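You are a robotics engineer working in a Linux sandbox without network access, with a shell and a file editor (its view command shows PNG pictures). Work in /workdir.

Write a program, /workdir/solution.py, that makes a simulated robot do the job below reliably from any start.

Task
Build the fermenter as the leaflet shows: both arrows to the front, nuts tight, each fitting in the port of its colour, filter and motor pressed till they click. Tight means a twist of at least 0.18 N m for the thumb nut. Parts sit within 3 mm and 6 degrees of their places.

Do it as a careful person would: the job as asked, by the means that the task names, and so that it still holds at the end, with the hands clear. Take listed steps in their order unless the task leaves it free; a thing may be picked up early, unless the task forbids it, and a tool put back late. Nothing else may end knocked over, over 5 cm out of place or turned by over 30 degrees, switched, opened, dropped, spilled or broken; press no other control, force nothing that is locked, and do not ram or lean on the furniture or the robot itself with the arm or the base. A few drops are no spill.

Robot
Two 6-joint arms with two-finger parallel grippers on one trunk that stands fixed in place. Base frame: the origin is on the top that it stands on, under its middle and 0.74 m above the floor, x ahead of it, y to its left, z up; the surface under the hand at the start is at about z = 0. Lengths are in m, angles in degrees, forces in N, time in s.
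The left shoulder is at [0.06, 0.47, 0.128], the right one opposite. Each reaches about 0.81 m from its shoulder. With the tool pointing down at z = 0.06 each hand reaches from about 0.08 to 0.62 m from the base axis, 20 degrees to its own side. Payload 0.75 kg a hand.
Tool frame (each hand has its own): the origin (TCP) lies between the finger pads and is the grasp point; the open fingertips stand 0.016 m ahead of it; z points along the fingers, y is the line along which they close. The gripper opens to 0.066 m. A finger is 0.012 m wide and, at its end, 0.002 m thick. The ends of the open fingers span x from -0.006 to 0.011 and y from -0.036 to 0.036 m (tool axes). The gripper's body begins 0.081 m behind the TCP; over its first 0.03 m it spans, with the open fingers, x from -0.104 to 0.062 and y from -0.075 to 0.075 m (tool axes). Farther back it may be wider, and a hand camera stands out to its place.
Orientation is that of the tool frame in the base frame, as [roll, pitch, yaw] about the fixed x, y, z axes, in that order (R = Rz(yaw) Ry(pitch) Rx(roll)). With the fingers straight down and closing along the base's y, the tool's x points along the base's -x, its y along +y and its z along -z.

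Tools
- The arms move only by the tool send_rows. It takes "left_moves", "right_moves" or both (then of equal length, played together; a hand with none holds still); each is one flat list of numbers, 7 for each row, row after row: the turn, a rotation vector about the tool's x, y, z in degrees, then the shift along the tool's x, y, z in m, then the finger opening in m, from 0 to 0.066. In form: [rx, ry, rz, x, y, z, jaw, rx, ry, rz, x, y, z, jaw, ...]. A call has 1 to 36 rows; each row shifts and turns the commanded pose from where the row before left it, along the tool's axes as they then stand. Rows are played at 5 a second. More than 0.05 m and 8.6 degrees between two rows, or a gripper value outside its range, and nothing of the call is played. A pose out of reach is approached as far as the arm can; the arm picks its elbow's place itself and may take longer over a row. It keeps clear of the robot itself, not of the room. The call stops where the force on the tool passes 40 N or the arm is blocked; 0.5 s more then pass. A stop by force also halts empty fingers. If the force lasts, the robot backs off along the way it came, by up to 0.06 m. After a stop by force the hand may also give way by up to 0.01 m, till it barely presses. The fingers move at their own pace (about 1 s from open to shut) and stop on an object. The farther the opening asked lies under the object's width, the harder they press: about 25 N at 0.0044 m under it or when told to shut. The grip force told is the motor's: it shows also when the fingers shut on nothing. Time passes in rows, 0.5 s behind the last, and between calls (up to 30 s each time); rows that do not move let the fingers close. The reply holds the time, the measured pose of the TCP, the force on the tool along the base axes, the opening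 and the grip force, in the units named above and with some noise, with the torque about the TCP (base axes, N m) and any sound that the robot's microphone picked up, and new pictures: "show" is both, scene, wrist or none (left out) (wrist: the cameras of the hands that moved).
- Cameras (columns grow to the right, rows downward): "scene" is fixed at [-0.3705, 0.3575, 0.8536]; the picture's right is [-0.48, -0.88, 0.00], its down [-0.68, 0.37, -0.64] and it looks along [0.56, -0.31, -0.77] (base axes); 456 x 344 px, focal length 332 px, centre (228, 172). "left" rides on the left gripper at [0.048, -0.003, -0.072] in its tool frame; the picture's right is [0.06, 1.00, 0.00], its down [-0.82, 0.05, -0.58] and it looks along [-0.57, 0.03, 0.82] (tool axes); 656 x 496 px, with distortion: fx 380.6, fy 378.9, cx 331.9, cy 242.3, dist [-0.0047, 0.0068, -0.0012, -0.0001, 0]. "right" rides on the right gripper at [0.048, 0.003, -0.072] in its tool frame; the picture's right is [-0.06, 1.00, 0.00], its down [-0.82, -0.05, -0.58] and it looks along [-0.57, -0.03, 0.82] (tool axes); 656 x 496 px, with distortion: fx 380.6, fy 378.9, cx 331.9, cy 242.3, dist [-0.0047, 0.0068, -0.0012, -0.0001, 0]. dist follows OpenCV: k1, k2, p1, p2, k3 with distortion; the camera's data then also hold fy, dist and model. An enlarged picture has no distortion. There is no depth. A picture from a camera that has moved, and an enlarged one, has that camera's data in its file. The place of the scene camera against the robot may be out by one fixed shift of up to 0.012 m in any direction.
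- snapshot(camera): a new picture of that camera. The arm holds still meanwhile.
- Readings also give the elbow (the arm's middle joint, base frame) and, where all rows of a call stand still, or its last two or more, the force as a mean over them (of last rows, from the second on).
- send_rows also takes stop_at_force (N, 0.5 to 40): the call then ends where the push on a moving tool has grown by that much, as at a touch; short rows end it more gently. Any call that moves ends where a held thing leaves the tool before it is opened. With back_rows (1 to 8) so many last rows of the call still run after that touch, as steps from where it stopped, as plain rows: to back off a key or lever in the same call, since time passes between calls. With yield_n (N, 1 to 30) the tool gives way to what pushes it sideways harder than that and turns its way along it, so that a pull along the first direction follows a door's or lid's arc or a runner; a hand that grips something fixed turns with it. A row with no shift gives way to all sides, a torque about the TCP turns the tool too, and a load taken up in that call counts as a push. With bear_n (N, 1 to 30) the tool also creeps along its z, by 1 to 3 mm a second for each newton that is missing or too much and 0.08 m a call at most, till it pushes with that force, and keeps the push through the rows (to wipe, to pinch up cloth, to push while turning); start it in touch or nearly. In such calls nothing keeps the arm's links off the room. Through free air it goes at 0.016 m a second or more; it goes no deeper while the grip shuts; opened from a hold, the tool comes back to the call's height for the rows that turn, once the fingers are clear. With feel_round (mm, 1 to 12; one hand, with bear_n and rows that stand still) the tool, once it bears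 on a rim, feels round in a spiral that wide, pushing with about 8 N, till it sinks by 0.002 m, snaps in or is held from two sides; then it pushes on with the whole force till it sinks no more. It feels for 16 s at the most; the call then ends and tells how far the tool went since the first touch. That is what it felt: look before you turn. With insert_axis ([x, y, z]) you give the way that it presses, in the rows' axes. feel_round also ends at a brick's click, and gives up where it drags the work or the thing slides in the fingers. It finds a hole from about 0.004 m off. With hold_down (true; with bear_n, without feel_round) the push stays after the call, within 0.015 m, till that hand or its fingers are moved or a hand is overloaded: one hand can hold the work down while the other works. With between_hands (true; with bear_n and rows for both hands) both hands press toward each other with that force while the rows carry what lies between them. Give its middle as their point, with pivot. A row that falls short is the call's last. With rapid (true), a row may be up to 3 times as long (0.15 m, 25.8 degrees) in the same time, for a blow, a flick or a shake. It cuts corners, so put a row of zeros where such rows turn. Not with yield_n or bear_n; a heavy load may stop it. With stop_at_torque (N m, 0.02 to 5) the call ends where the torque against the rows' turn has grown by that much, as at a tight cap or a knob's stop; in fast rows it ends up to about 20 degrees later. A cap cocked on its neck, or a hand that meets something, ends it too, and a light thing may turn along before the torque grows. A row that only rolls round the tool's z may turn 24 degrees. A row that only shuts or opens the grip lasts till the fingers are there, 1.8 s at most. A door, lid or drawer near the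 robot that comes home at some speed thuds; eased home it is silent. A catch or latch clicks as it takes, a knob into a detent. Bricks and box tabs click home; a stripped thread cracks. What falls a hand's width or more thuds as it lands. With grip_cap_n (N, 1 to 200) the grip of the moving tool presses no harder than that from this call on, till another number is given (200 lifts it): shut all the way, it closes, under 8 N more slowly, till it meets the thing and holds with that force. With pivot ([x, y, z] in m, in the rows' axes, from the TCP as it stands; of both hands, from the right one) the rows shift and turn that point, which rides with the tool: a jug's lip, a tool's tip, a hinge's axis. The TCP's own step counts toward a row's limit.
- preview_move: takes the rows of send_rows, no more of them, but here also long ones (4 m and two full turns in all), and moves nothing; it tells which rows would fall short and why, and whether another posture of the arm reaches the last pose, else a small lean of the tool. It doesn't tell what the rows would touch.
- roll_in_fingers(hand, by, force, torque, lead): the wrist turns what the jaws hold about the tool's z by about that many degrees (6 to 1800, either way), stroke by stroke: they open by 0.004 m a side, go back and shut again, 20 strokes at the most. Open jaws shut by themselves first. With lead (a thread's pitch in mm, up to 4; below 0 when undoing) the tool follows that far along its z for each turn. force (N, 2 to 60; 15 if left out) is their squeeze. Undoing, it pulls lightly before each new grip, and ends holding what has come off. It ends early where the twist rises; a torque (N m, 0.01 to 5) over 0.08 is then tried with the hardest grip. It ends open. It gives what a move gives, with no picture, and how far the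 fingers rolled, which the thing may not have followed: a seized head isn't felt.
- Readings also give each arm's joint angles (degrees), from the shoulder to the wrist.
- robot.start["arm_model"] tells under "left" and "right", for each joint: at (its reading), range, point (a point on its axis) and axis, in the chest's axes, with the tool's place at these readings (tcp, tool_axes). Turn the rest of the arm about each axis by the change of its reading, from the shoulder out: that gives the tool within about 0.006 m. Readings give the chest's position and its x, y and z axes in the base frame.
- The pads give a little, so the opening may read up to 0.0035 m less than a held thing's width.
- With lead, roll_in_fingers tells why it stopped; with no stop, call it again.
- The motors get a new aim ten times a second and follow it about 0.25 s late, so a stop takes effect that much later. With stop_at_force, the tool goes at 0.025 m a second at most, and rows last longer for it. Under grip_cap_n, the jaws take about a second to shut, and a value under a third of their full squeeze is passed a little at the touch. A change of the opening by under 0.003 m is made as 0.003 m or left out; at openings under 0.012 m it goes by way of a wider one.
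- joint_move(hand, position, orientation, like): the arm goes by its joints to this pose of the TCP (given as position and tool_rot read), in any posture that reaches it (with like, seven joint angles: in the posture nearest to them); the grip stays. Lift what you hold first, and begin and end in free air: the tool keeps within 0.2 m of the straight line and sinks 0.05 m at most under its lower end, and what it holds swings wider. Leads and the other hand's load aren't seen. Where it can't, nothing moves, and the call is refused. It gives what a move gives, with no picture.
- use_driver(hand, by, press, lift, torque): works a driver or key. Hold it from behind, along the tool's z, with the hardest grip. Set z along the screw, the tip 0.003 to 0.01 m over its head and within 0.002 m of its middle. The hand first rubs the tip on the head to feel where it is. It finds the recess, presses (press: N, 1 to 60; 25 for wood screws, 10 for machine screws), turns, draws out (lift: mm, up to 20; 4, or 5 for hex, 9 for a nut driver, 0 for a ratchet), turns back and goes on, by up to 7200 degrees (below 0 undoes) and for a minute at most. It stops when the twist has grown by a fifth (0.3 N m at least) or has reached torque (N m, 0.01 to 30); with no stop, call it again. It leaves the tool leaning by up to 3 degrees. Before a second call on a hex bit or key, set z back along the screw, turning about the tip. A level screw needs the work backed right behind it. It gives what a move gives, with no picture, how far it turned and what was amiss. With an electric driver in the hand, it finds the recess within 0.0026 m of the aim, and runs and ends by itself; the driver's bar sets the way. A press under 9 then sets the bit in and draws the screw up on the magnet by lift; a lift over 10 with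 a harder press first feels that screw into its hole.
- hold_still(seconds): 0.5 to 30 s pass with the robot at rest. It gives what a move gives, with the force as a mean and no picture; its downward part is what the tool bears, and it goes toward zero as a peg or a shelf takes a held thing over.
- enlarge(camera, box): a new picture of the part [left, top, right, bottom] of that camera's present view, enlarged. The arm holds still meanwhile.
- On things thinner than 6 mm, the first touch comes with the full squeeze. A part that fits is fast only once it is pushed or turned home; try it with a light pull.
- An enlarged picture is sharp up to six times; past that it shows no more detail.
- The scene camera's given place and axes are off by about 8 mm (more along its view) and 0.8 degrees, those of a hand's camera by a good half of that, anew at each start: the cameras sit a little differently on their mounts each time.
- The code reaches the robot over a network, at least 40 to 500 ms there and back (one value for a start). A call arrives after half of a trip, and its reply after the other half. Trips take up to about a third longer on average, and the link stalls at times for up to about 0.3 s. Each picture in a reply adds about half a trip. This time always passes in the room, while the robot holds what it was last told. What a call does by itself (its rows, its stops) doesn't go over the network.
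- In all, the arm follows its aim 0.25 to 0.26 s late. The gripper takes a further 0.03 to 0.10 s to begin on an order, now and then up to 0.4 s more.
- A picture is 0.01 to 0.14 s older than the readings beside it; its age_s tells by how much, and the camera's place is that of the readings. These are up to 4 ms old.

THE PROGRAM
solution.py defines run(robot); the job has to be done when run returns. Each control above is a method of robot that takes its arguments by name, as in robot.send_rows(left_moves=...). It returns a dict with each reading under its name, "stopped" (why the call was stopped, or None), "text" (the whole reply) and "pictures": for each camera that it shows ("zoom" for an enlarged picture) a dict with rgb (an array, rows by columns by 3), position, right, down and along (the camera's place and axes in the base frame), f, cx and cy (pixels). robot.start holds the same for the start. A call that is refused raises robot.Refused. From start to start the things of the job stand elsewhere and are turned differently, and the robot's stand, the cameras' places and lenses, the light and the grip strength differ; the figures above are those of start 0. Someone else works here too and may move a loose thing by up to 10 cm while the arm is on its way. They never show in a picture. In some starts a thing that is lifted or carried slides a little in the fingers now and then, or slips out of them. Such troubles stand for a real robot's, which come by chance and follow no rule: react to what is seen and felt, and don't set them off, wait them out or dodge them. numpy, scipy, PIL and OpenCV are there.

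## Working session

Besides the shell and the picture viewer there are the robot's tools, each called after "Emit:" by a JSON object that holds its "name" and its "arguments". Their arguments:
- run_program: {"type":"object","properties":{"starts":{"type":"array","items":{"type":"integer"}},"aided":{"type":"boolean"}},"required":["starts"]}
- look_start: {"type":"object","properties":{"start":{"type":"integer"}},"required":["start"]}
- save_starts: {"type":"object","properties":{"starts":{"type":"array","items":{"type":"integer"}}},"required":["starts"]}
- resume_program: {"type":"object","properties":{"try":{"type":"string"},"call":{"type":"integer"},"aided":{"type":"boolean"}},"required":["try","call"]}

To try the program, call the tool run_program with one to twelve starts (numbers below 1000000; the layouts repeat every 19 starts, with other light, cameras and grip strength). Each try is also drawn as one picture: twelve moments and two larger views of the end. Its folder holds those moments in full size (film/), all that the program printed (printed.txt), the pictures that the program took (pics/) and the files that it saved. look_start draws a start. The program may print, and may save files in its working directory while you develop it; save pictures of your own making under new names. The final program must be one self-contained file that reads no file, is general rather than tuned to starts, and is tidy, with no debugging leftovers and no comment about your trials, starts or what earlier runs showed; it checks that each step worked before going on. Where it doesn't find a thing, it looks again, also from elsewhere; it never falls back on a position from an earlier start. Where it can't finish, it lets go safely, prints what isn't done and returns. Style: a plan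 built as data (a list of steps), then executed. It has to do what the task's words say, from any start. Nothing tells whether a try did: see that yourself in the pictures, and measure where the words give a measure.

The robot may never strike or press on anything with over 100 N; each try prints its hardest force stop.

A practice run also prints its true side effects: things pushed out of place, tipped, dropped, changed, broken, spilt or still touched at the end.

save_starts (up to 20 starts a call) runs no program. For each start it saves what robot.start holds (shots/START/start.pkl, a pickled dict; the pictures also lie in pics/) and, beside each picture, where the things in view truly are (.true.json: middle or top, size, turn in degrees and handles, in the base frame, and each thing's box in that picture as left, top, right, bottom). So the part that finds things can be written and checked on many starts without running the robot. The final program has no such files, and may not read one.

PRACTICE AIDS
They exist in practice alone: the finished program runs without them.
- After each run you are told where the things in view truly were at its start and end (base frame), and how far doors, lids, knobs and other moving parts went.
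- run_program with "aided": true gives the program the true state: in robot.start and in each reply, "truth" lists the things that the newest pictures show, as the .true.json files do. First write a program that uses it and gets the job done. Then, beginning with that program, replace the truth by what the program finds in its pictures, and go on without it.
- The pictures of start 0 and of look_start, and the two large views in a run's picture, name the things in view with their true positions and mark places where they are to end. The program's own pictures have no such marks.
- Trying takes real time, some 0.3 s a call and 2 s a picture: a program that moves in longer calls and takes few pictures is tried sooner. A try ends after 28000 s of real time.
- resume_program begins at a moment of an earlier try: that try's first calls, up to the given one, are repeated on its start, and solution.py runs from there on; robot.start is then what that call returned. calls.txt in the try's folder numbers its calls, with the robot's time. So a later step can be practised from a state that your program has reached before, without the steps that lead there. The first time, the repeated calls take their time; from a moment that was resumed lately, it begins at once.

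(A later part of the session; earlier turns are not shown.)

View /workdir/out/m0.png

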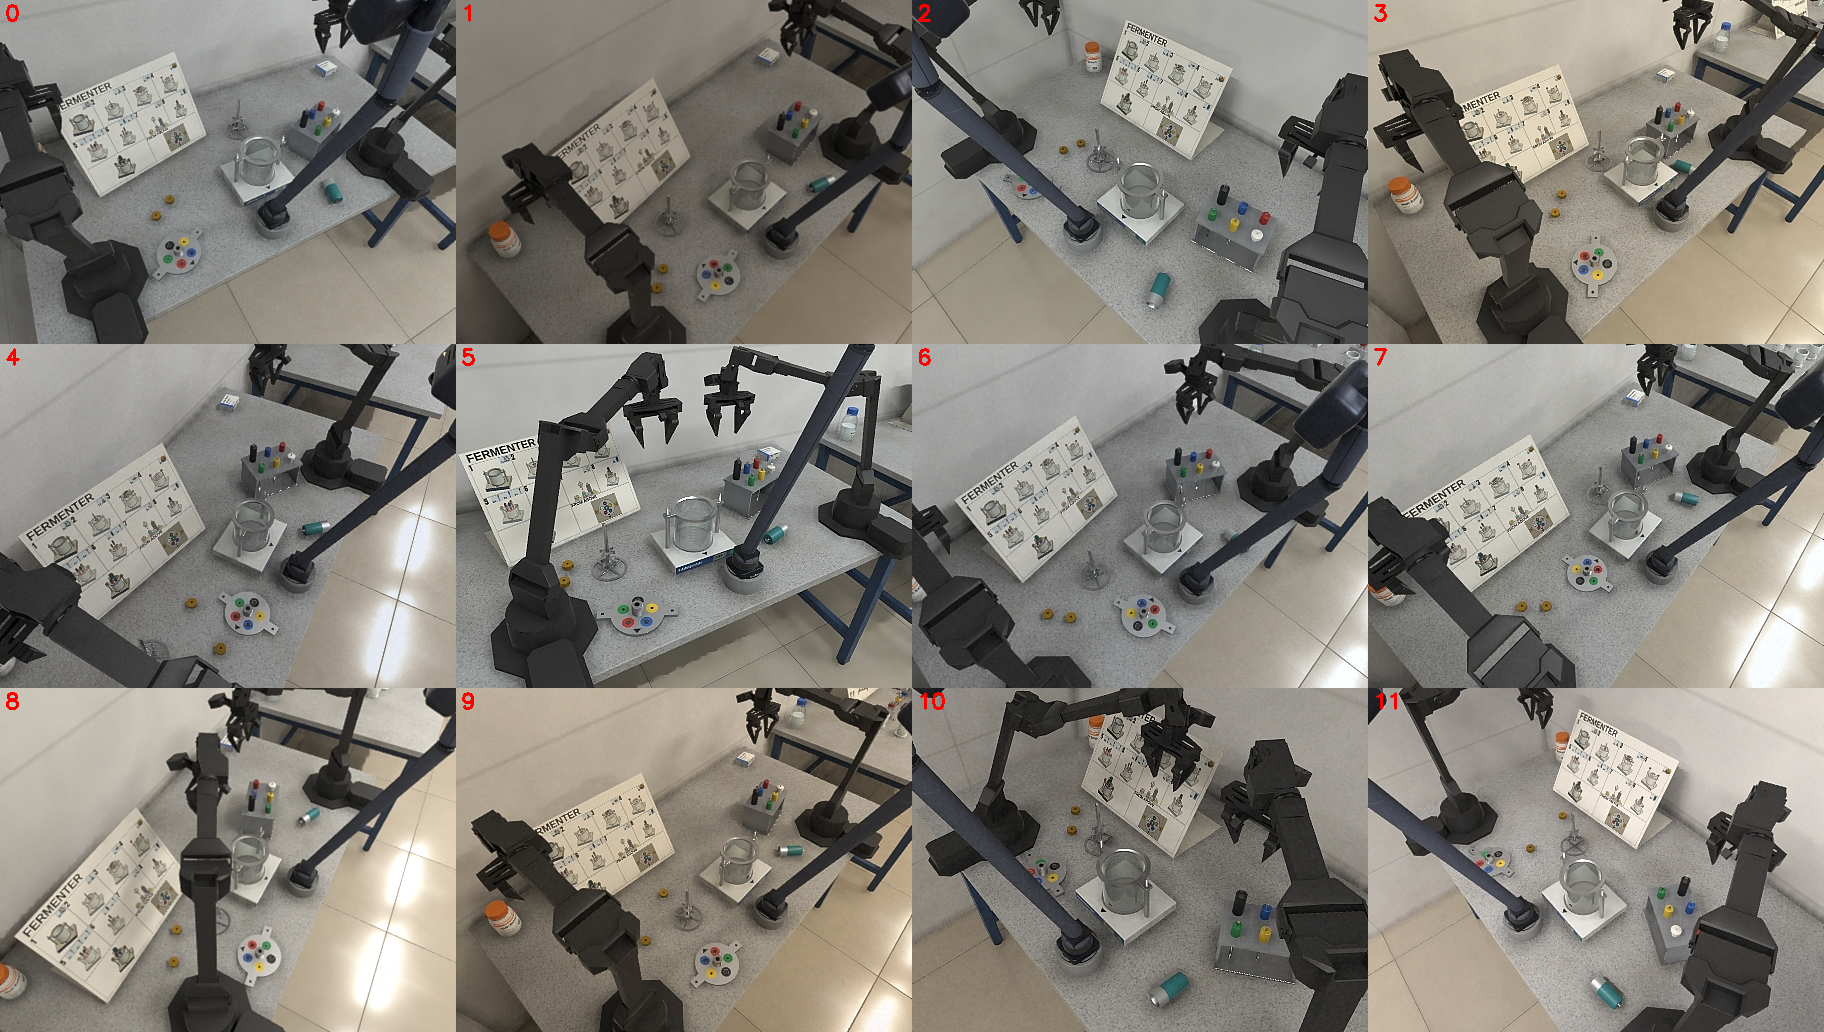

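View /workdir/out/m1.png

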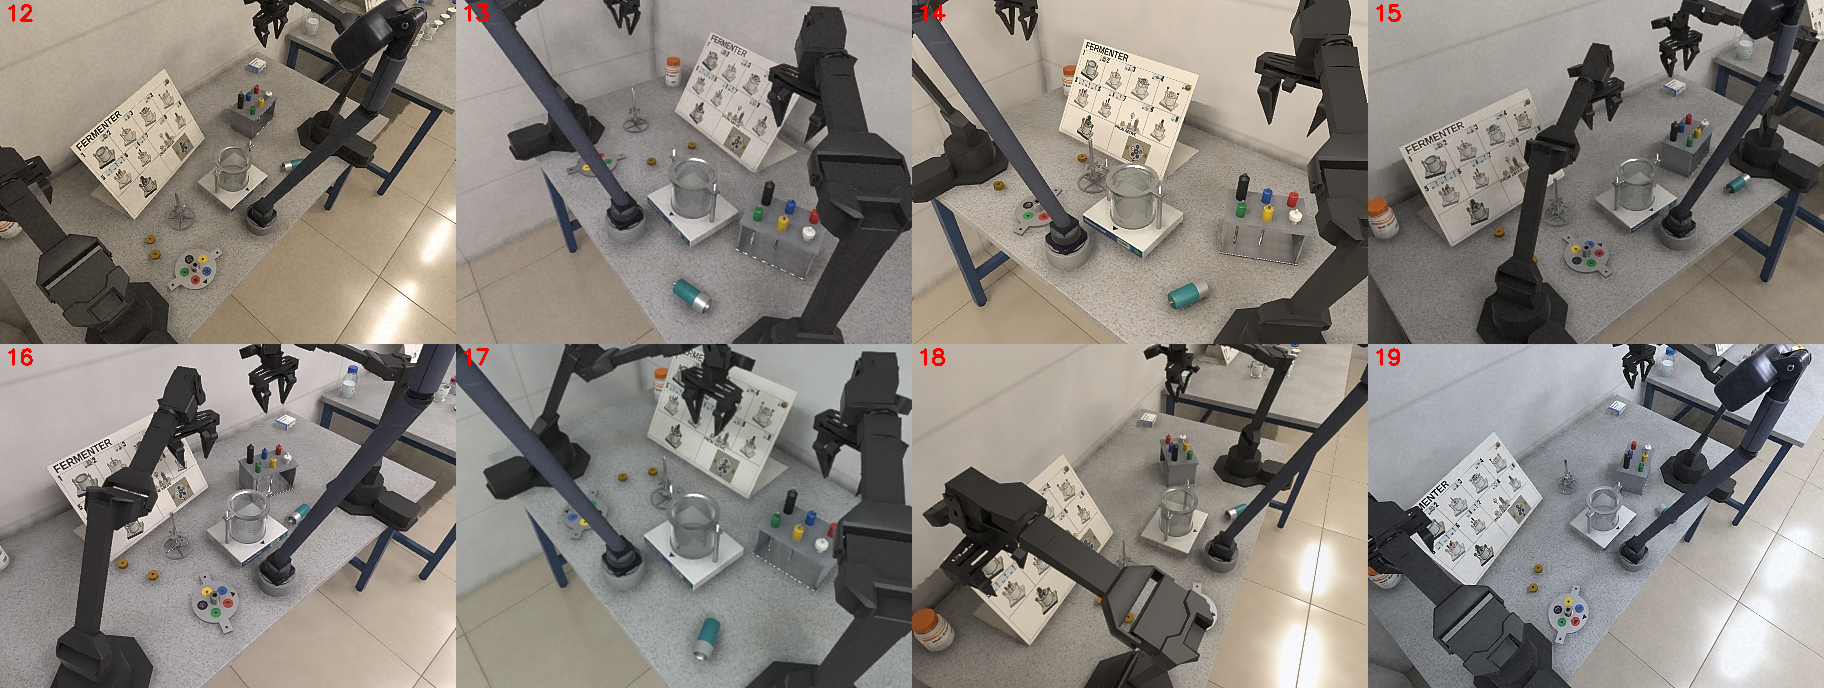

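```bash
cd /workdir && cat > dev/tab.py <<'E'
import json,pickle,collections
D=collections.defaultdict(dict)
for i in range(20):
    for c in ('scene','left','right'):
        t=json.load(open(f'shots/{i}/pics/000_{c}.true.json'))['things']
        for x in t:
            D[x['name']].setdefault(i,set()).add((x['centre'][0],x['centre'][1],x['yaw']))
for n in ['fermenter stand','stirrer shaft','head plate','thumb nut','stirrer motor','probe holder','leaflet']:
    print(n); print('  ',' '.join(f"{i}:"+'/'.join(f"({a:.3f},{b:.3f},{c:.0f})" for a,b,c in v) for i,v in D[n].items()))
print(list(D))
for i in range(20):
    s=pickle.load(open(f'shots/{i}/start.pkl','rb'))
    print(i,s['left_position'],s['right_position'],s['left_tool_rot'],s['pictures']['left']['f'],s['pictures']['left']['rgb'].shape,s['pictures']['scene']['f'],s['arm_model']['left']['point'][1])
E
python3 dev/tab.py
cat > solution.py <<'E'
import numpy as np, cv2
def run(robot):
    print(robot.start.get('truth'))
    print([m for m in dir(robot) if not m.startswith('_')])
    for i,b in enumerate([[150,35,215,90],[200,40,285,110],[150,80,215,150],[190,100,275,180],[170,150,280,260],[305,165,400,270],[250,270,305,320],[160,130,205,200],[100,180,160,235],[155,145,185,170]]):
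        r=robot.enlarge(camera='scene',box=b)
        print(r['text'])
E
```

```text
fermenter stand
   0:(0.168,-0.050,-90) 3:(0.168,-0.050,-90) 4:(0.168,-0.050,-90) 5:(0.168,0.050,-90) 6:(0.168,-0.050,-90) 7:(0.168,-0.050,-90) 8:(0.168,0.050,-90) 10:(0.168,0.050,-90) 11:(0.168,-0.050,-90) 13:(0.168,-0.050,-90) 14:(0.168,-0.050,-90) 15:(0.168,0.000,-90) 16:(0.168,-0.050,-90) 17:(0.168,-0.050,-90) 18:(0.168,-0.050,-90)
stirrer shaft
   0:(0.391,-0.100,-80) 1:(0.278,0.176,-12) 2:(0.214,0.162,39) 3:(0.319,0.000,88) 4:(0.235,0.379,-152) 5:(0.190,0.284,-65) 6:(0.232,0.174,70) 7:(0.327,-0.113,-101) 8:(0.178,0.243,91) 9:(0.178,0.176,-61) 10:(0.249,0.254,-166) 11:(0.285,0.144,-175) 12:(0.196,0.166,-47) 13:(0.259,0.384,176) 14:(0.218,0.132,1) 15:(0.283,0.203,-88) 16:(0.270,0.135,80) 17:(0.229,0.133,-84) 18:(0.237,0.170,-19) 19:(0.391,-0.100,-80)
head plate
   0:(0.039,0.275,-65) 1:(0.060,0.198,100) 2:(0.012,0.250,-62) 3:(0.035,0.268,136) 4:(0.075,0.161,173) 5:(0.018,0.277,-114) 6:(0.046,0.160,17) 7:(0.163,0.149,3) 8:(0.017,0.275,98) 9:(0.019,0.228,85) 10:(0.070,0.265,-94) 11:(0.039,0.256,-74) 12:(0.037,0.250,-99) 13:(0.054,0.272,170) 14:(0.049,0.161,16) 15:(0.111,0.234,1) 16:(0.055,0.163,-18) 17:(0.025,0.225,-136) 18:(0.007,0.201,-75) 19:(0.039,0.275,-65)
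thumb nut
   0:(0.175,0.289,-161)/(0.211,0.233,49) 1:(0.180,0.295,129)/(0.150,0.347,-88) 2:(0.218,0.264,89)/(0.160,0.282,-53) 3:(0.279,0.190,96)/(0.234,0.250,66) 4:(0.091,0.279,98)/(0.218,0.209,161) 5:(0.240,0.378,77)/(0.184,0.400,147) 6:(0.229,0.340,-70)/(0.177,0.303,84) 7:(0.234,0.348,-93)/(0.182,0.303,40) 8:(0.257,0.323,74)/(0.212,0.407,-64) 9:(0.290,0.165,100)/(0.210,0.317,117) 10:(0.216,0.345,149)/(0.273,0.410,63) 11:(0.162,0.218,85)/(0.332,0.275,95) 12:(0.201,0.284,-112)/(0.151,0.304,-18) 13:(0.337,0.166,-173)/(0.188,0.174,-106) 14:(0.270,0.230,177)/(0.038,0.314,-43) 15:(0.326,0.373,102) 16:(0.222,0.244,103)/(0.310,0.289,-165) 17:(0.179,0.275,91)/(0.261,0.239,140) 18:(0.153,0.299,162) 19:(0.175,0.289,-161)/(0.211,0.233,49)
stirrer motor
   0:(0.003,-0.227,164) 1:(0.035,-0.254,71) 2:(0.020,-0.248,19) 3:(0.095,-0.195,20) 4:(0.009,-0.178,41) 5:(0.096,-0.184,106) 6:(0.002,-0.207,169) 7:(0.075,-0.282,-161) 8:(0.078,-0.283,-113) 9:(0.085,-0.265,-136) 10:(0.090,-0.189,-3) 11:(0.050,-0.288,-84) 12:(0.055,-0.258,-122) 13:(0.010,-0.248,104) 14:(0.065,-0.276,156) 15:(0.018,-0.292,89) 16:(0.120,-0.234,-83) 17:(0.033,-0.251,29) 18:(0.006,-0.214,-126) 19:(0.003,-0.227,164)
probe holder
   0:(0.215,-0.310,-69) 1:(0.213,-0.338,-84) 2:(0.252,-0.294,-79) 3:(0.228,-0.273,-89) 4:(0.220,-0.304,-126) 5:(0.288,-0.238,-72) 6:(0.252,-0.293,-119) 7:(0.261,-0.308,-114) 8:(0.237,-0.191,-73) 9:(0.265,-0.355,-78) 10:(0.292,-0.246,-54) 11:(0.293,-0.272,-119) 12:(0.318,-0.333,-83) 13:(0.257,-0.267,-67) 14:(0.301,-0.319,-63) 15:(0.219,-0.280,-74) 16:(0.300,-0.264,-105) 17:(0.335,-0.229,-81) 18:(0.282,-0.337,-55) 19:(0.215,-0.310,-69)
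leaflet
   0:(0.464,0.237,-76) 1:(0.491,0.164,-85) 2:(0.505,0.167,-90) 3:(0.502,0.177,-88) 4:(0.458,0.154,-104) 5:(0.452,0.331,-76) 6:(0.479,0.138,-83) 7:(0.463,0.222,-95) 8:(0.405,0.369,-88) 9:(0.501,0.212,-94) 10:(0.455,0.292,-90) 11:(0.504,0.219,-85) 13:(0.510,0.163,-92) 14:(0.432,0.197,-90) 15:(0.487,0.298,-85) 16:(0.480,0.122,-79) 17:(0.473,0.201,-85) 18:(0.435,0.264,-89) 19:(0.464,0.237,-76)
['stirrer shaft', 'head plate', 'acidity probe', 'oxygen probe', 'temperature probe', 'air pipe', 'condenser', 'thumb nut', 'air filter', 'stirrer motor', 'probe holder', 'reagent jar cap', 'leaflet', 'reagent jar', 'fermenter stand', 'glass slide carton']
0 [0.3001, 0.4705, 0.3143] [0.2999, -0.3643, 0.3192] [-180.0, -0.8, -180.0] 380.6 (496, 656, 3) 331.9 [0.06, 0.47, 0.0]
1 [0.3959, 0.4692, 0.2615] [0.344, -0.4582, 0.2674] [179.9, -0.9, -180.0] 380.6 (496, 656, 3) 472.6 [0.06, 0.47, 0.0]
2 [0.3002, 0.4698, 0.3116] [0.2734, -0.3776, 0.3154] [179.9, -0.7, 180.0] 380.6 (496, 656, 3) 353.7 [0.06, 0.47, 0.0]
3 [0.3007, 0.4695, 0.325] [0.2696, -0.3205, 0.355] [179.9, -0.6, -180.0] 380.6 (496, 656, 3) 318.6 [0.06, 0.47, 0.0]
4 [0.3005, 0.4704, 0.3245] [0.2708, -0.3196, 0.3585] [179.9, -0.7, 179.8] 380.6 (496, 656, 3) 358.5 [0.06, 0.47, 0.0]
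5 [0.3403, 0.094, 0.2657] [0.3219, -0.1445, 0.2662] [179.3, -0.5, 179.8] 380.6 (496, 656, 3) 364.3 [0.06, 0.47, 0.0]
6 [0.3958, 0.4711, 0.261] [0.3111, -0.3209, 0.2673] [-179.9, -0.8, -179.9] 380.6 (496, 656, 3) 360.6 [0.06, 0.47, 0.0]
7 [0.3004, 0.4696, 0.3223] [0.3071, -0.3435, 0.3262] [180.0, -0.7, 180.0] 380.6 (496, 656, 3) 339.8 [0.06, 0.47, 0.0]
8 [0.2805, 0.0664, 0.2661] [0.3423, -0.2385, 0.2667] [179.3, -0.4, 179.7] 380.6 (496, 656, 3) 343.1 [0.06, 0.47, 0.0]
9 [0.3957, 0.4704, 0.2613] [0.3846, -0.4398, 0.2672] [-179.9, -0.9, 180.0] 380.6 (496, 656, 3) 327.7 [0.06, 0.47, 0.0]
10 [0.3385, 0.0977, 0.2655] [0.3098, -0.1687, 0.2659] [179.3, -0.7, 179.7] 380.6 (496, 656, 3) 436.1 [0.06, 0.47, 0.0]
11 [0.3959, 0.4691, 0.2616] [0.3646, -0.3165, 0.2673] [179.9, -0.9, 179.9] 380.6 (496, 656, 3) 348.1 [0.06, 0.47, 0.0]
12 [0.3002, 0.4706, 0.3065] [0.3518, -0.433, 0.3112] [179.9, -0.7, 179.8] 380.6 (496, 656, 3) 320.9 [0.06, 0.47, 0.0]
13 [0.3001, 0.47, 0.3074] [0.2811, -0.2151, 0.3122] [179.9, -0.7, 180.0] 380.6 (496, 656, 3) 356.4 [0.06, 0.47, 0.0]
14 [0.3003, 0.47, 0.3244] [0.2513, -0.3351, 0.3577] [179.9, -0.7, 179.9] 380.6 (496, 656, 3) 405.3 [0.06, 0.47, 0.0]
15 [0.2855, 0.041, 0.2656] [0.3021, -0.2898, 0.3009] [179.2, -0.4, 179.8] 380.6 (496, 656, 3) 472.6 [0.06, 0.47, 0.0]
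16 [0.286, 0.0363, 0.2657] [0.2704, -0.2275, 0.3329] [179.2, -0.4, 179.7] 380.6 (496, 656, 3) 325.1 [0.06, 0.47, 0.0]
17 [0.286, 0.0367, 0.2655] [0.3112, -0.2784, 0.302] [179.2, -0.4, 179.7] 380.6 (496, 656, 3) 396.0 [0.06, 0.47, 0.0]
18 [0.3005, 0.4697, 0.3247] [0.2878, -0.304, 0.3388] [179.8, -0.7, 180.0] 380.6 (496, 656, 3) 337.1 [0.06, 0.47, 0.0]
19 [0.2999, 0.4706, 0.3109] [0.3404, -0.4461, 0.3155] [-179.9, -0.8, -180.0] 380.6 (496, 656, 3) 302.5 [0.06, 0.47, 0.0]
```

Emit:
{"name": "run_program", "arguments": {"starts": [14], "aided": true}}

```text
start 14: the program ran to its end; ended at 3 s after 10 calls; force stops 0; side effects: none; picture: runs/002_start14/film.png
truly, at the start (base frame, m): stirrer shaft middle [0.218, 0.132, 0.073], turned 1.0 degrees; head plate middle [0.049, 0.161, 0.017], turned 16.0 degrees; acidity probe middle [0.351, -0.355, 0.082], turned -63.0 degrees; oxygen probe middle [0.326, -0.306, 0.082], turned -63.0 degrees; temperature probe middle [0.276, -0.332, 0.084], turned -63.0 degrees; air pipe middle [0.251, -0.283, 0.079], turned -63.0 degrees; condenser middle [0.301, -0.257, 0.131], turned -63.0 degrees; thumb nut middle [0.038, 0.314, 0.009], turned -43.0 degrees; thumb nut middle [0.27, 0.23, 0.009], turned 177.0 degrees; air filter middle [0.301, -0.381, 0.122], turned 117.0 degrees; stirrer motor middle [0.065, -0.276, 0.018], turned 156.0 degrees; probe holder middle [0.301, -0.319, 0.057], turned -63.0 degrees; reagent jar cap middle [0.548, 0.56, 0.098], turned -75.0 degrees; reagent jar middle [0.548, 0.56, 0.052], turned -75.0 degrees; leaflet middle [0.432, 0.197, 0.133], turned -90.0 degrees; fermenter stand middle [0.168, -0.05, 0.079], turned -90.0 degrees
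truly, at the end (base frame, m): stirrer shaft middle [0.218, 0.132, 0.073], turned 1.0 degrees; head plate middle [0.049, 0.161, 0.017], turned 16.0 degrees; acidity probe middle [0.351, -0.355, 0.082], turned -63.0 degrees; oxygen probe middle [0.326, -0.306, 0.082], turned -63.0 degrees; temperature probe middle [0.276, -0.332, 0.084], turned -63.0 degrees; air pipe middle [0.251, -0.283, 0.079], turned -63.0 degrees; condenser middle [0.301, -0.257, 0.131], turned -63.0 degrees; thumb nut middle [0.038, 0.314, 0.009], turned -43.0 degrees; thumb nut middle [0.27, 0.23, 0.009], turned 177.0 degrees; air filter middle [0.301, -0.381, 0.122], turned 117.0 degrees; stirrer motor middle [0.065, -0.276, 0.018], turned 156.0 degrees; probe holder middle [0.301, -0.319, 0.057], turned -63.0 degrees; reagent jar cap middle [0.548, 0.56, 0.098], turned -75.0 degrees; reagent jar middle [0.548, 0.56, 0.052], turned -75.0 degrees; leaflet middle [0.432, 0.197, 0.133], turned -90.0 degrees; fermenter stand middle [0.168, -0.05, 0.079], turned -90.0 degrees
_z': [0.0, 0.034]}, {'name': 'acidity probe', 'centre': [0.351, -0.355, 0.082], 'size': [0.02, 0.02, 0.125], 'yaw': -63.0, 'tilt': 0, 'foot_top_z': [0.019, 0.144]}, {'name': 'oxygen probe', 'centre': [0.326, -0.306, 0.082], 'size': [0.02, 0.02, 0.125], 'yaw': -63.0, 'tilt': 0, 'foot_top_z': [0.019, 0.144]}, {'name': 'temperature probe', 'centre': [0.276, -0.332, 0.084], 'size': [0.02, 0.02, 0.12], 'yaw': -63.0, 'tilt': 0, 'foot_top_z': [0.024, 0.144]}, {'name': 'air pipe', 'centre': [0.251, -0.283, 0.079], 'size': [0.02, 0.02, 0.13], 'yaw': -63.0, 'tilt': 0, 'foot_top_z': [0.014, 0.144]}, {'name': 'condenser', 'centre': [0.301, -0.257, 0.131], 'size': [0.023, 0.023, 0.094], 'yaw': -63.0, 'tilt': 0, 'foot_top_z': [0.084, 0.178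]}, {'name': 'thumb nut', 'centre': [0.038, 0.314, 0.009], 'size': [0.027, 0.027, 0.017], 'yaw': -43.0, 'tilt': 0, 'foot_top_z': [0.0, 0.017]}, {'name': 'thumb nut', 'centre': [0.27, 0.23, 0.009], 'size': [0.027, 0.027, 0.017], 'yaw': 177.0, 'tilt': 0, 'foot_top_z': [0.0, 0.017]}, {'name': 'air filter', 'centre': [0.301, -0.381, 0.122], 'size': [0.025, 0.025, 0.035], 'yaw': 117.0, 'tilt': 0, 'foot_top_z': [0.104, 0.139]}, {'name': 'stirrer motor', 'centre': [0.065, -0.276, 0.018], 'size': [0.036, 0.036, 0.083], 'yaw': 156.0, 'tilt': 90, 'foot_top_z': [0.0, 0.036]}, {'name': 'probe holder', 'centre': [0.301, -0.319, 0.057], 'size': [0.17, 0.11, 0.113], 'yaw': -63.0, 'tilt': 0, 'foot_top_z': [0.0, 0.113]}, {'name': 'reagent jar cap', 'centre': [0.548, 0.56, 0.098], 'size': [0.053, 0.053, 0.018], 'yaw': -75.0, 'tilt': 0, 'foot_top_z': [0.089, 0.107]}, {'name': 'reagent jar', 'centre': [0.548, 0.56, 0.052], 'size': [0.066, 0.066, 0.103], 'yaw': -75.0, 'tilt': 0, 'foot_top_z': [0.0, 0.103]}, {'name': 'leaflet', 'centre': [0.432, 0.197, 0.133], 'size': [0.42, 0.193, 0.265], 'yaw': -90.0, 'tilt': 0, 'foot_top_z': [0.0, 0.265]}, {'name': 'fermenter stand', 'centre': [0.168, -0.05, 0.079], 'size': [0.19, 0.16, 0.159], 'yaw': -90.0, 'tilt': 0, 'foot_top_z': [0.0, 0.159]}]
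['Refused', 'start']
6.25 times; it has an f, cx and cy of its own
4.91 times; it has an f, cx and cy of its own
4.91 times; it has an f, cx and cy of its own
4.30 times; it has an f, cx and cy of its own
3.13 times; it has an f, cx and cy of its own
3.28 times; it has an f, cx and cy of its own
6.88 times; it has an f, cx and cy of its own
4.91 times; it has an f, cx and cy of its own
6.25 times; it has an f, cx and cy of its own
13.76 times; it has an f, cx and cy of its own
```

```bash
cd /workdir && ls -R runs/002_start14; cat runs/002_start14/calls.txt; python3 -c "
import cv2,glob,numpy as np
fs=sorted(glob.glob('runs/002_start14/pics/*zoom*.png'))
ims=[cv2.imread(f) for f in fs]
print([i.shape for i in ims])
def pad(i):
    o=np.zeros((460,460,3),np.uint8); o[:i.shape[0],:i.shape[1]]=i; return o
ims=[pad(i) for i in ims]+[np.zeros((460,460,3),np.uint8)]*2
cv2.imwrite('out/z.png',np.vstack([np.hstack(ims[k*4:k*4+4]) for k in range(3)]))
"
```

```text
runs/002_start14:
calls.txt
film
film.png
pics
printed.txt
solution.py

runs/002_start14/film:
00_0s.png
01_0s.png
02_0s.png
03_0s.png
04_0s.png
05_0s.png
06_3s.png
07_3s.png
08_3s.png
09_3s.png
10_3s.png
11_3s.png

runs/002_start14/pics:
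000_left.json
000_left.png
000_right.json
000_right.png
000_scene.json
000_scene.png
001_zoom.json
001_zoom.png
002_zoom.json
002_zoom.png
003_zoom.json
003_zoom.png
004_zoom.json
004_zoom.png
005_zoom.json
005_zoom.png
006_zoom.json
006_zoom.png
007_zoom.json
007_zoom.png
008_zoom.json
008_zoom.png
009_zoom.json
009_zoom.png
010_zoom.json
010_zoom.png
1 0.1 s enlarge
2 0.5 s enlarge
3 0.8 s enlarge
4 1.1 s enlarge
5 1.4 s enlarge
6 1.7 s enlarge
7 2.0 s enlarge
8 2.3 s enlarge
9 2.6 s enlarge
10 2.9 s enlarge
[(344, 456, 3), (344, 456, 3), (344, 456, 3), (344, 456, 3), (344, 456, 3), (344, 456, 3), (344, 456, 3), (344, 456, 3), (344, 456, 3), (344, 456, 3)]
```

View /workdir/out/z.png

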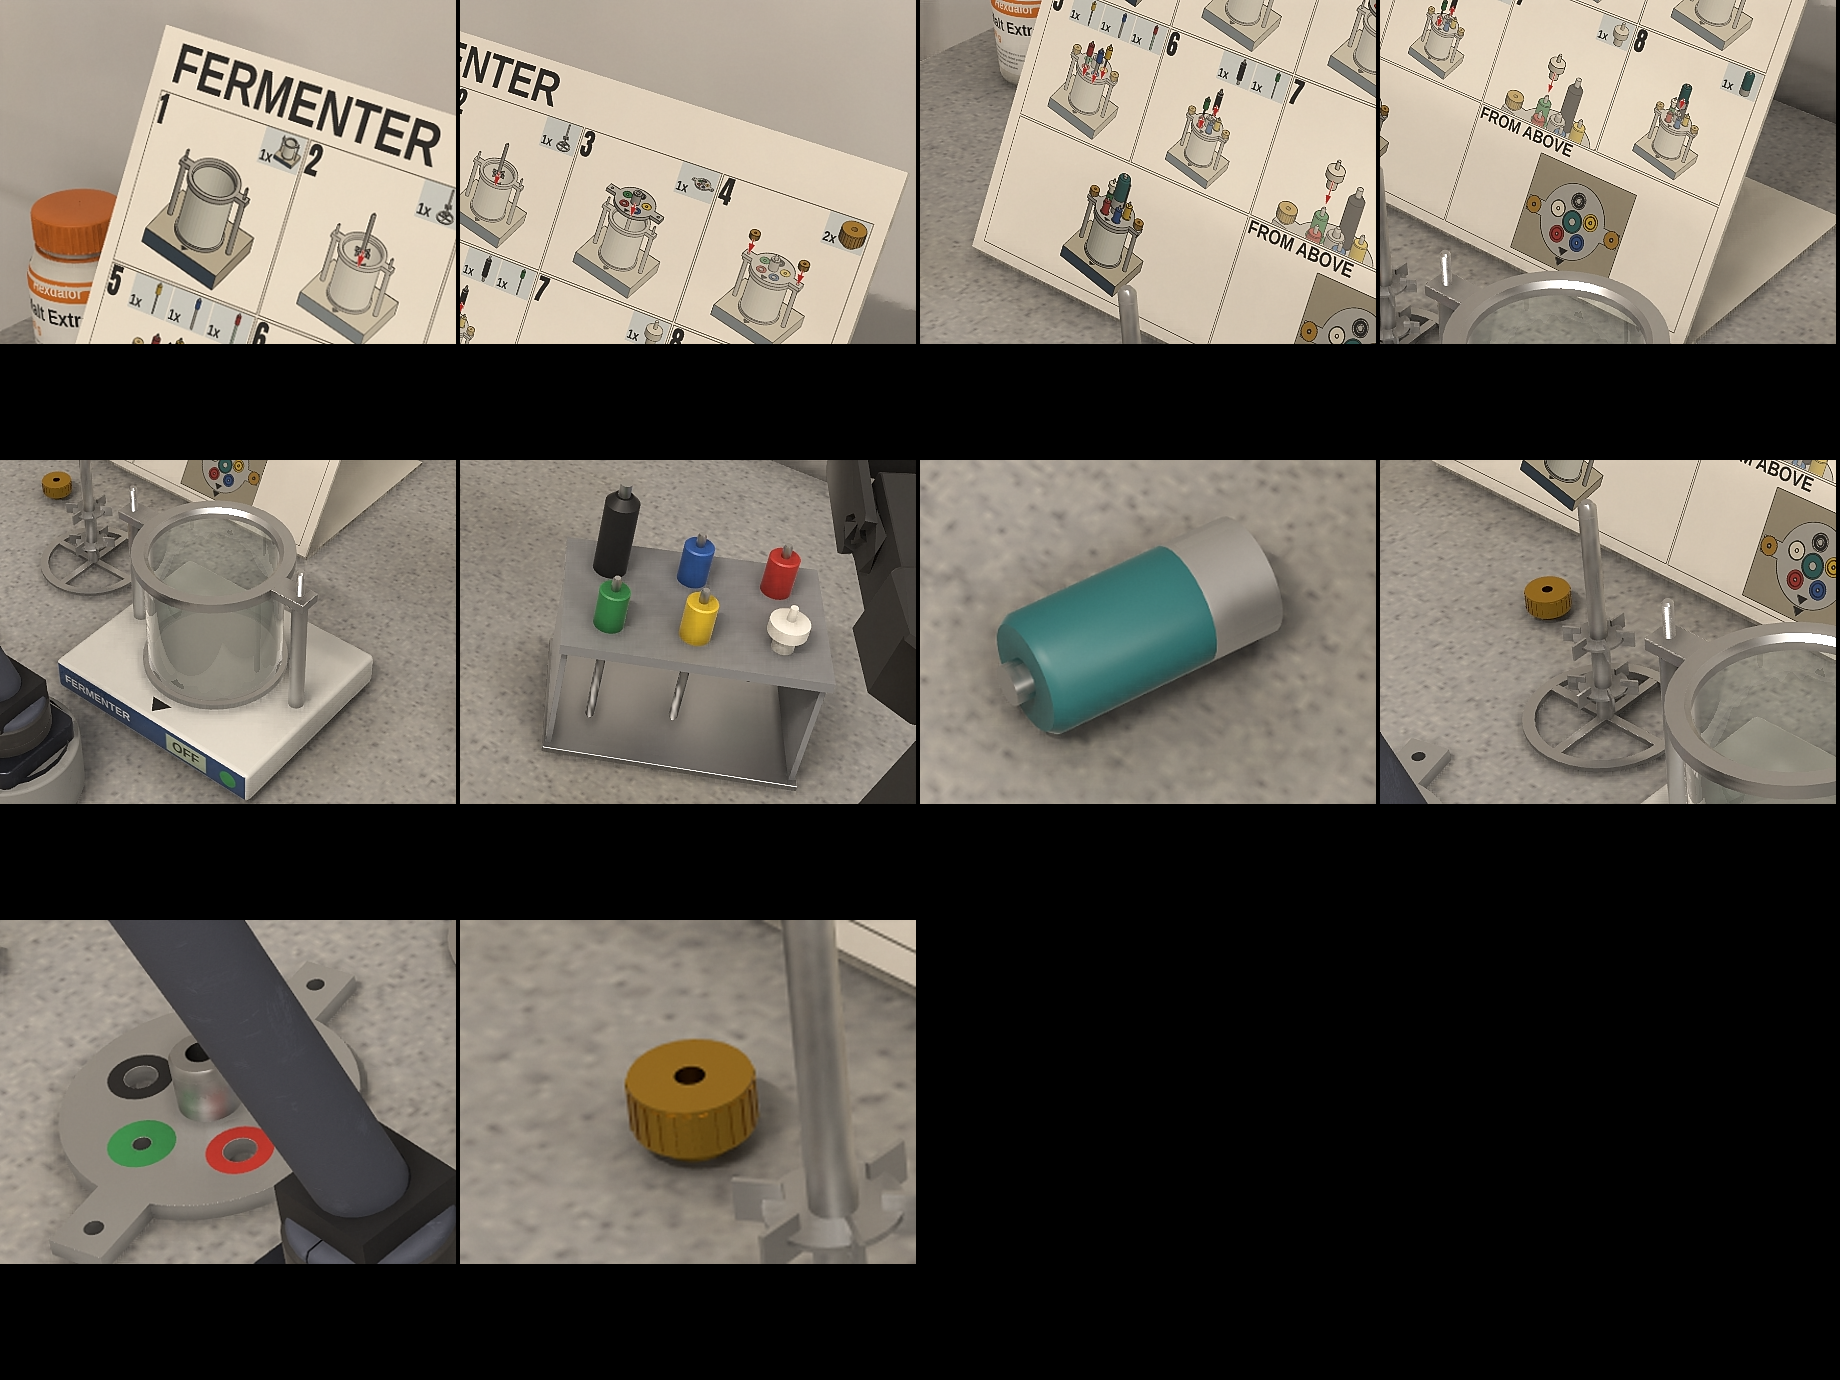

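```bash
cd /workdir && cat > solution.py <<'E'
import numpy as np, cv2, os, time, pickle
from scipy.spatial.transform import Rotation as Ro
def run(robot):
    print(os.getcwd())
    def go(rows,tag,h='right',**k):
        t=time.time()
        r=robot.send_rows(**{h+'_moves':[float(v) for row in rows for v in row]},**k)
        print(tag,r['time_s'],r[h+'_position'],r[h+'_tool_rot'],r[h+'_contact_force'],r[h+'_joint angles'],r['stopped'],round(time.time()-t,2))
        return r
    Z=[0,0,0,0,0,0,0.066]
    r=go([Z],'zero'); print(r['text']); print(r.keys())
    for i in range(2): go([Z],'zero')
    for ax in (3,4,5):
        for sg in (1,-1,-1,1):
            for i in range(6):
                row=list(Z); row[ax]=0.001*sg
                go([row],f'ax{ax} {sg}')
    print(robot.preview_move(right_moves=[0,0,0,0,0,0.01,0.066]))
    print(robot.preview_move(right_moves=[0,0,0,0,0.8,0.0,0.066]))
    r=robot.joint_move(hand='right',position=[0.3,-0.3,0.3],orientation=[180,0,180]); print(r['text'])
E
```

```text
(no output)
```

Emit:
{"name": "run_program", "arguments": {"starts": [0]}}

```text
start 0: the program ran to its end; ended at 62 s after 78 calls; force stops 0; side effects: none; picture: runs/003_start0/film.png
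truly, at the start (base frame, m): stirrer shaft middle [0.391, -0.1, 0.073], turned -80.0 degrees; head plate middle [0.039, 0.275, 0.017], turned -65.0 degrees; acidity probe middle [0.261, -0.352, 0.082], turned -69.0 degrees; oxygen probe middle [0.241, -0.3, 0.082], turned -69.0 degrees; temperature probe middle [0.189, -0.32, 0.084], turned -69.0 degrees; air pipe middle [0.169, -0.269, 0.079], turned -69.0 degrees; condenser middle [0.221, -0.249, 0.131], turned -69.0 degrees; thumb nut middle [0.211, 0.233, 0.009], turned 49.0 degrees; thumb nut middle [0.175, 0.289, 0.009], turned -161.0 degrees; air filter middle [0.209, -0.372, 0.122], turned 111.0 degrees; stirrer motor middle [0.003, -0.227, 0.018], turned 164.0 degrees; probe holder middle [0.215, -0.31, 0.057], turned -69.0 degrees; reagent jar cap middle [0.548, 0.56, 0.098], turned -75.0 degrees; leaflet middle [0.464, 0.237, 0.133], turned -76.0 degrees; reagent jar middle [0.548, 0.56, 0.052], turned -75.0 degrees; fermenter stand middle [0.168, -0.05, 0.079], turned -90.0 degrees
truly, at the end (base frame, m): stirrer shaft middle [0.391, -0.1, 0.073], turned -80.0 degrees; head plate middle [0.039, 0.275, 0.017], turned -65.0 degrees; acidity probe middle [0.261, -0.352, 0.082], turned -69.0 degrees; oxygen probe middle [0.241, -0.3, 0.082], turned -69.0 degrees; temperature probe middle [0.189, -0.32, 0.084], turned -69.0 degrees; air pipe middle [0.169, -0.269, 0.079], turned -69.0 degrees; condenser middle [0.221, -0.249, 0.131], turned -69.0 degrees; thumb nut middle [0.211, 0.233, 0.009], turned 49.0 degrees; thumb nut middle [0.175, 0.289, 0.009], turned -161.0 degrees; air filter middle [0.209, -0.372, 0.122], turned 111.0 degrees; stirrer motor middle [0.003, -0.227, 0.018], turned 164.0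 degrees; probe holder middle [0.215, -0.31, 0.057], turned -69.0 degrees; reagent jar cap middle [0.548, 0.56, 0.098], turned -75.0 degrees; leaflet middle [0.464, 0.237, 0.133], turned -76.0 degrees; reagent jar middle [0.548, 0.56, 0.052], turned -75.0 degrees; fermenter stand middle [0.168, -0.05, 0.079], turned -90.0 degrees
None 0.48
ax5 -1 53.4 [0.2998, -0.364, 0.3196] [-179.4, -0.9, 180.0] [-3.9, -1.9, -7.1] [24.0, -15.2, 0.0, 88.5, -0.1, 107.8, 23.8] None 0.41
ax5 -1 54.2 [0.2995, -0.3641, 0.3205] [-179.4, -0.9, 180.0] [-3.8, -2.2, -6.9] [24.0, -15.2, 0.0, 88.3, -0.1, 108.0, 23.8] None 0.4
ax5 -1 55.0 [0.2993, -0.364, 0.3217] [-179.5, -0.9, 180.0] [-4.6, -1.0, -6.1] [24.0, -15.2, 0.0, 88.1, -0.1, 108.2, 23.8] None 0.41
ax5 -1 55.8 [0.2992, -0.3643, 0.3227] [-179.5, -0.9, 180.0] [-4.6, -3.2, -6.5] [24.0, -15.2, 0.0, 87.9, -0.1, 108.4, 23.8] None 0.42
ax5 1 56.6 [0.2992, -0.3643, 0.3227] [-179.5, -0.9, 180.0] [-5.3, -1.7, -7.4] [24.0, -15.2, 0.0, 87.9, -0.1, 108.4, 23.8] None 0.41
ax5 1 57.5 [0.2992, -0.3642, 0.3228] [-179.5, -0.9, 180.0] [0.3, 0.3, 1.4] [24.0, -15.2, 0.0, 87.9, -0.1, 108.4, 23.8] None 0.57
ax5 1 58.2 [0.2998, -0.3639, 0.3229] [-179.6, -0.7, -179.9] [2.1, 1.1, 4.0] [24.0, -15.2, 0.0, 87.9, -0.1, 108.2, 23.8] None 0.43
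ax5 1 59.1 [0.3005, -0.3637, 0.3229] [-179.6, -0.5, -179.9] [3.6, 0.8, 4.7] [24.0, -15.2, 0.0, 87.9, -0.1, 108.0, 23.8] None 0.39
ax5 1 59.9 [0.3005, -0.3638, 0.321] [-179.6, -0.6, -179.9] [3.6, 1.0, 6.7] [24.0, -15.2, 0.0, 88.3, -0.1, 107.8, 23.8] None 0.44
ax5 1 60.7 [0.3007, -0.3635, 0.3202] [-179.6, -0.6, -179.9] [4.4, 3.0, 5.1] [24.0, -15.2, 0.0, 88.4, -0.1, 107.6, 23.8] None 0.44
{'stopped': None, 'text': 'every row is in reach', 'every row is in reach': '', 'pictures': {}}
{'stopped': None, 'text': 'right hand would fall short: row 1 (row 1: joint 5 at its end (1 is at the shoulder); short by 0.511 m and 0.0 degrees; no clear posture reaches the last pose from here)', 'right hand would fall short': 'row 1 (row 1: joint 5 at its end (1 is at the shoulder); short by 0.511 m and 0.0 degrees; no clear posture reaches the last pose from here)', 'pictures': {}}
time_s: 61.9
left_position: [0.3001, 0.471, 0.3143]
left_tool_rot: [179.9, -0.8, -180.0]
left_contact_force: [0.2, 0.0, 1.3]
left_torque: [-0.08, 0.06, -0.03]
left_width: 0.066
left_grasp_force: 0.2
left_joint angles: [-0.2, -19.7, 0.0, 93.5, -0.1, 107.0, -0.2]
left_elbow: [0.0151, 0.4701, 0.431]
right_position: [0.2998, -0.3006, 0.2991]
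right_tool_rot: [-179.6, -0.3, -179.8]
right_contact_force: [-0.3, 0.8, 4.2]
right_torque: [-0.15, 0.18, 0.01]
right_width: 0.066
right_grasp_force: 0.1
right_joint angles: [35.3, -10.8, 0.0, 88.4, -0.1, 102.9, 35.1]
right_elbow: [0.062, -0.469, 0.434]
chest position: [-0.0001, 0.0, 0.128]
chest axes: [[1.0, 0.0, 0.0], [0.0, 1.0, 0.0], [0.0, 0.0, 1.0]]
```

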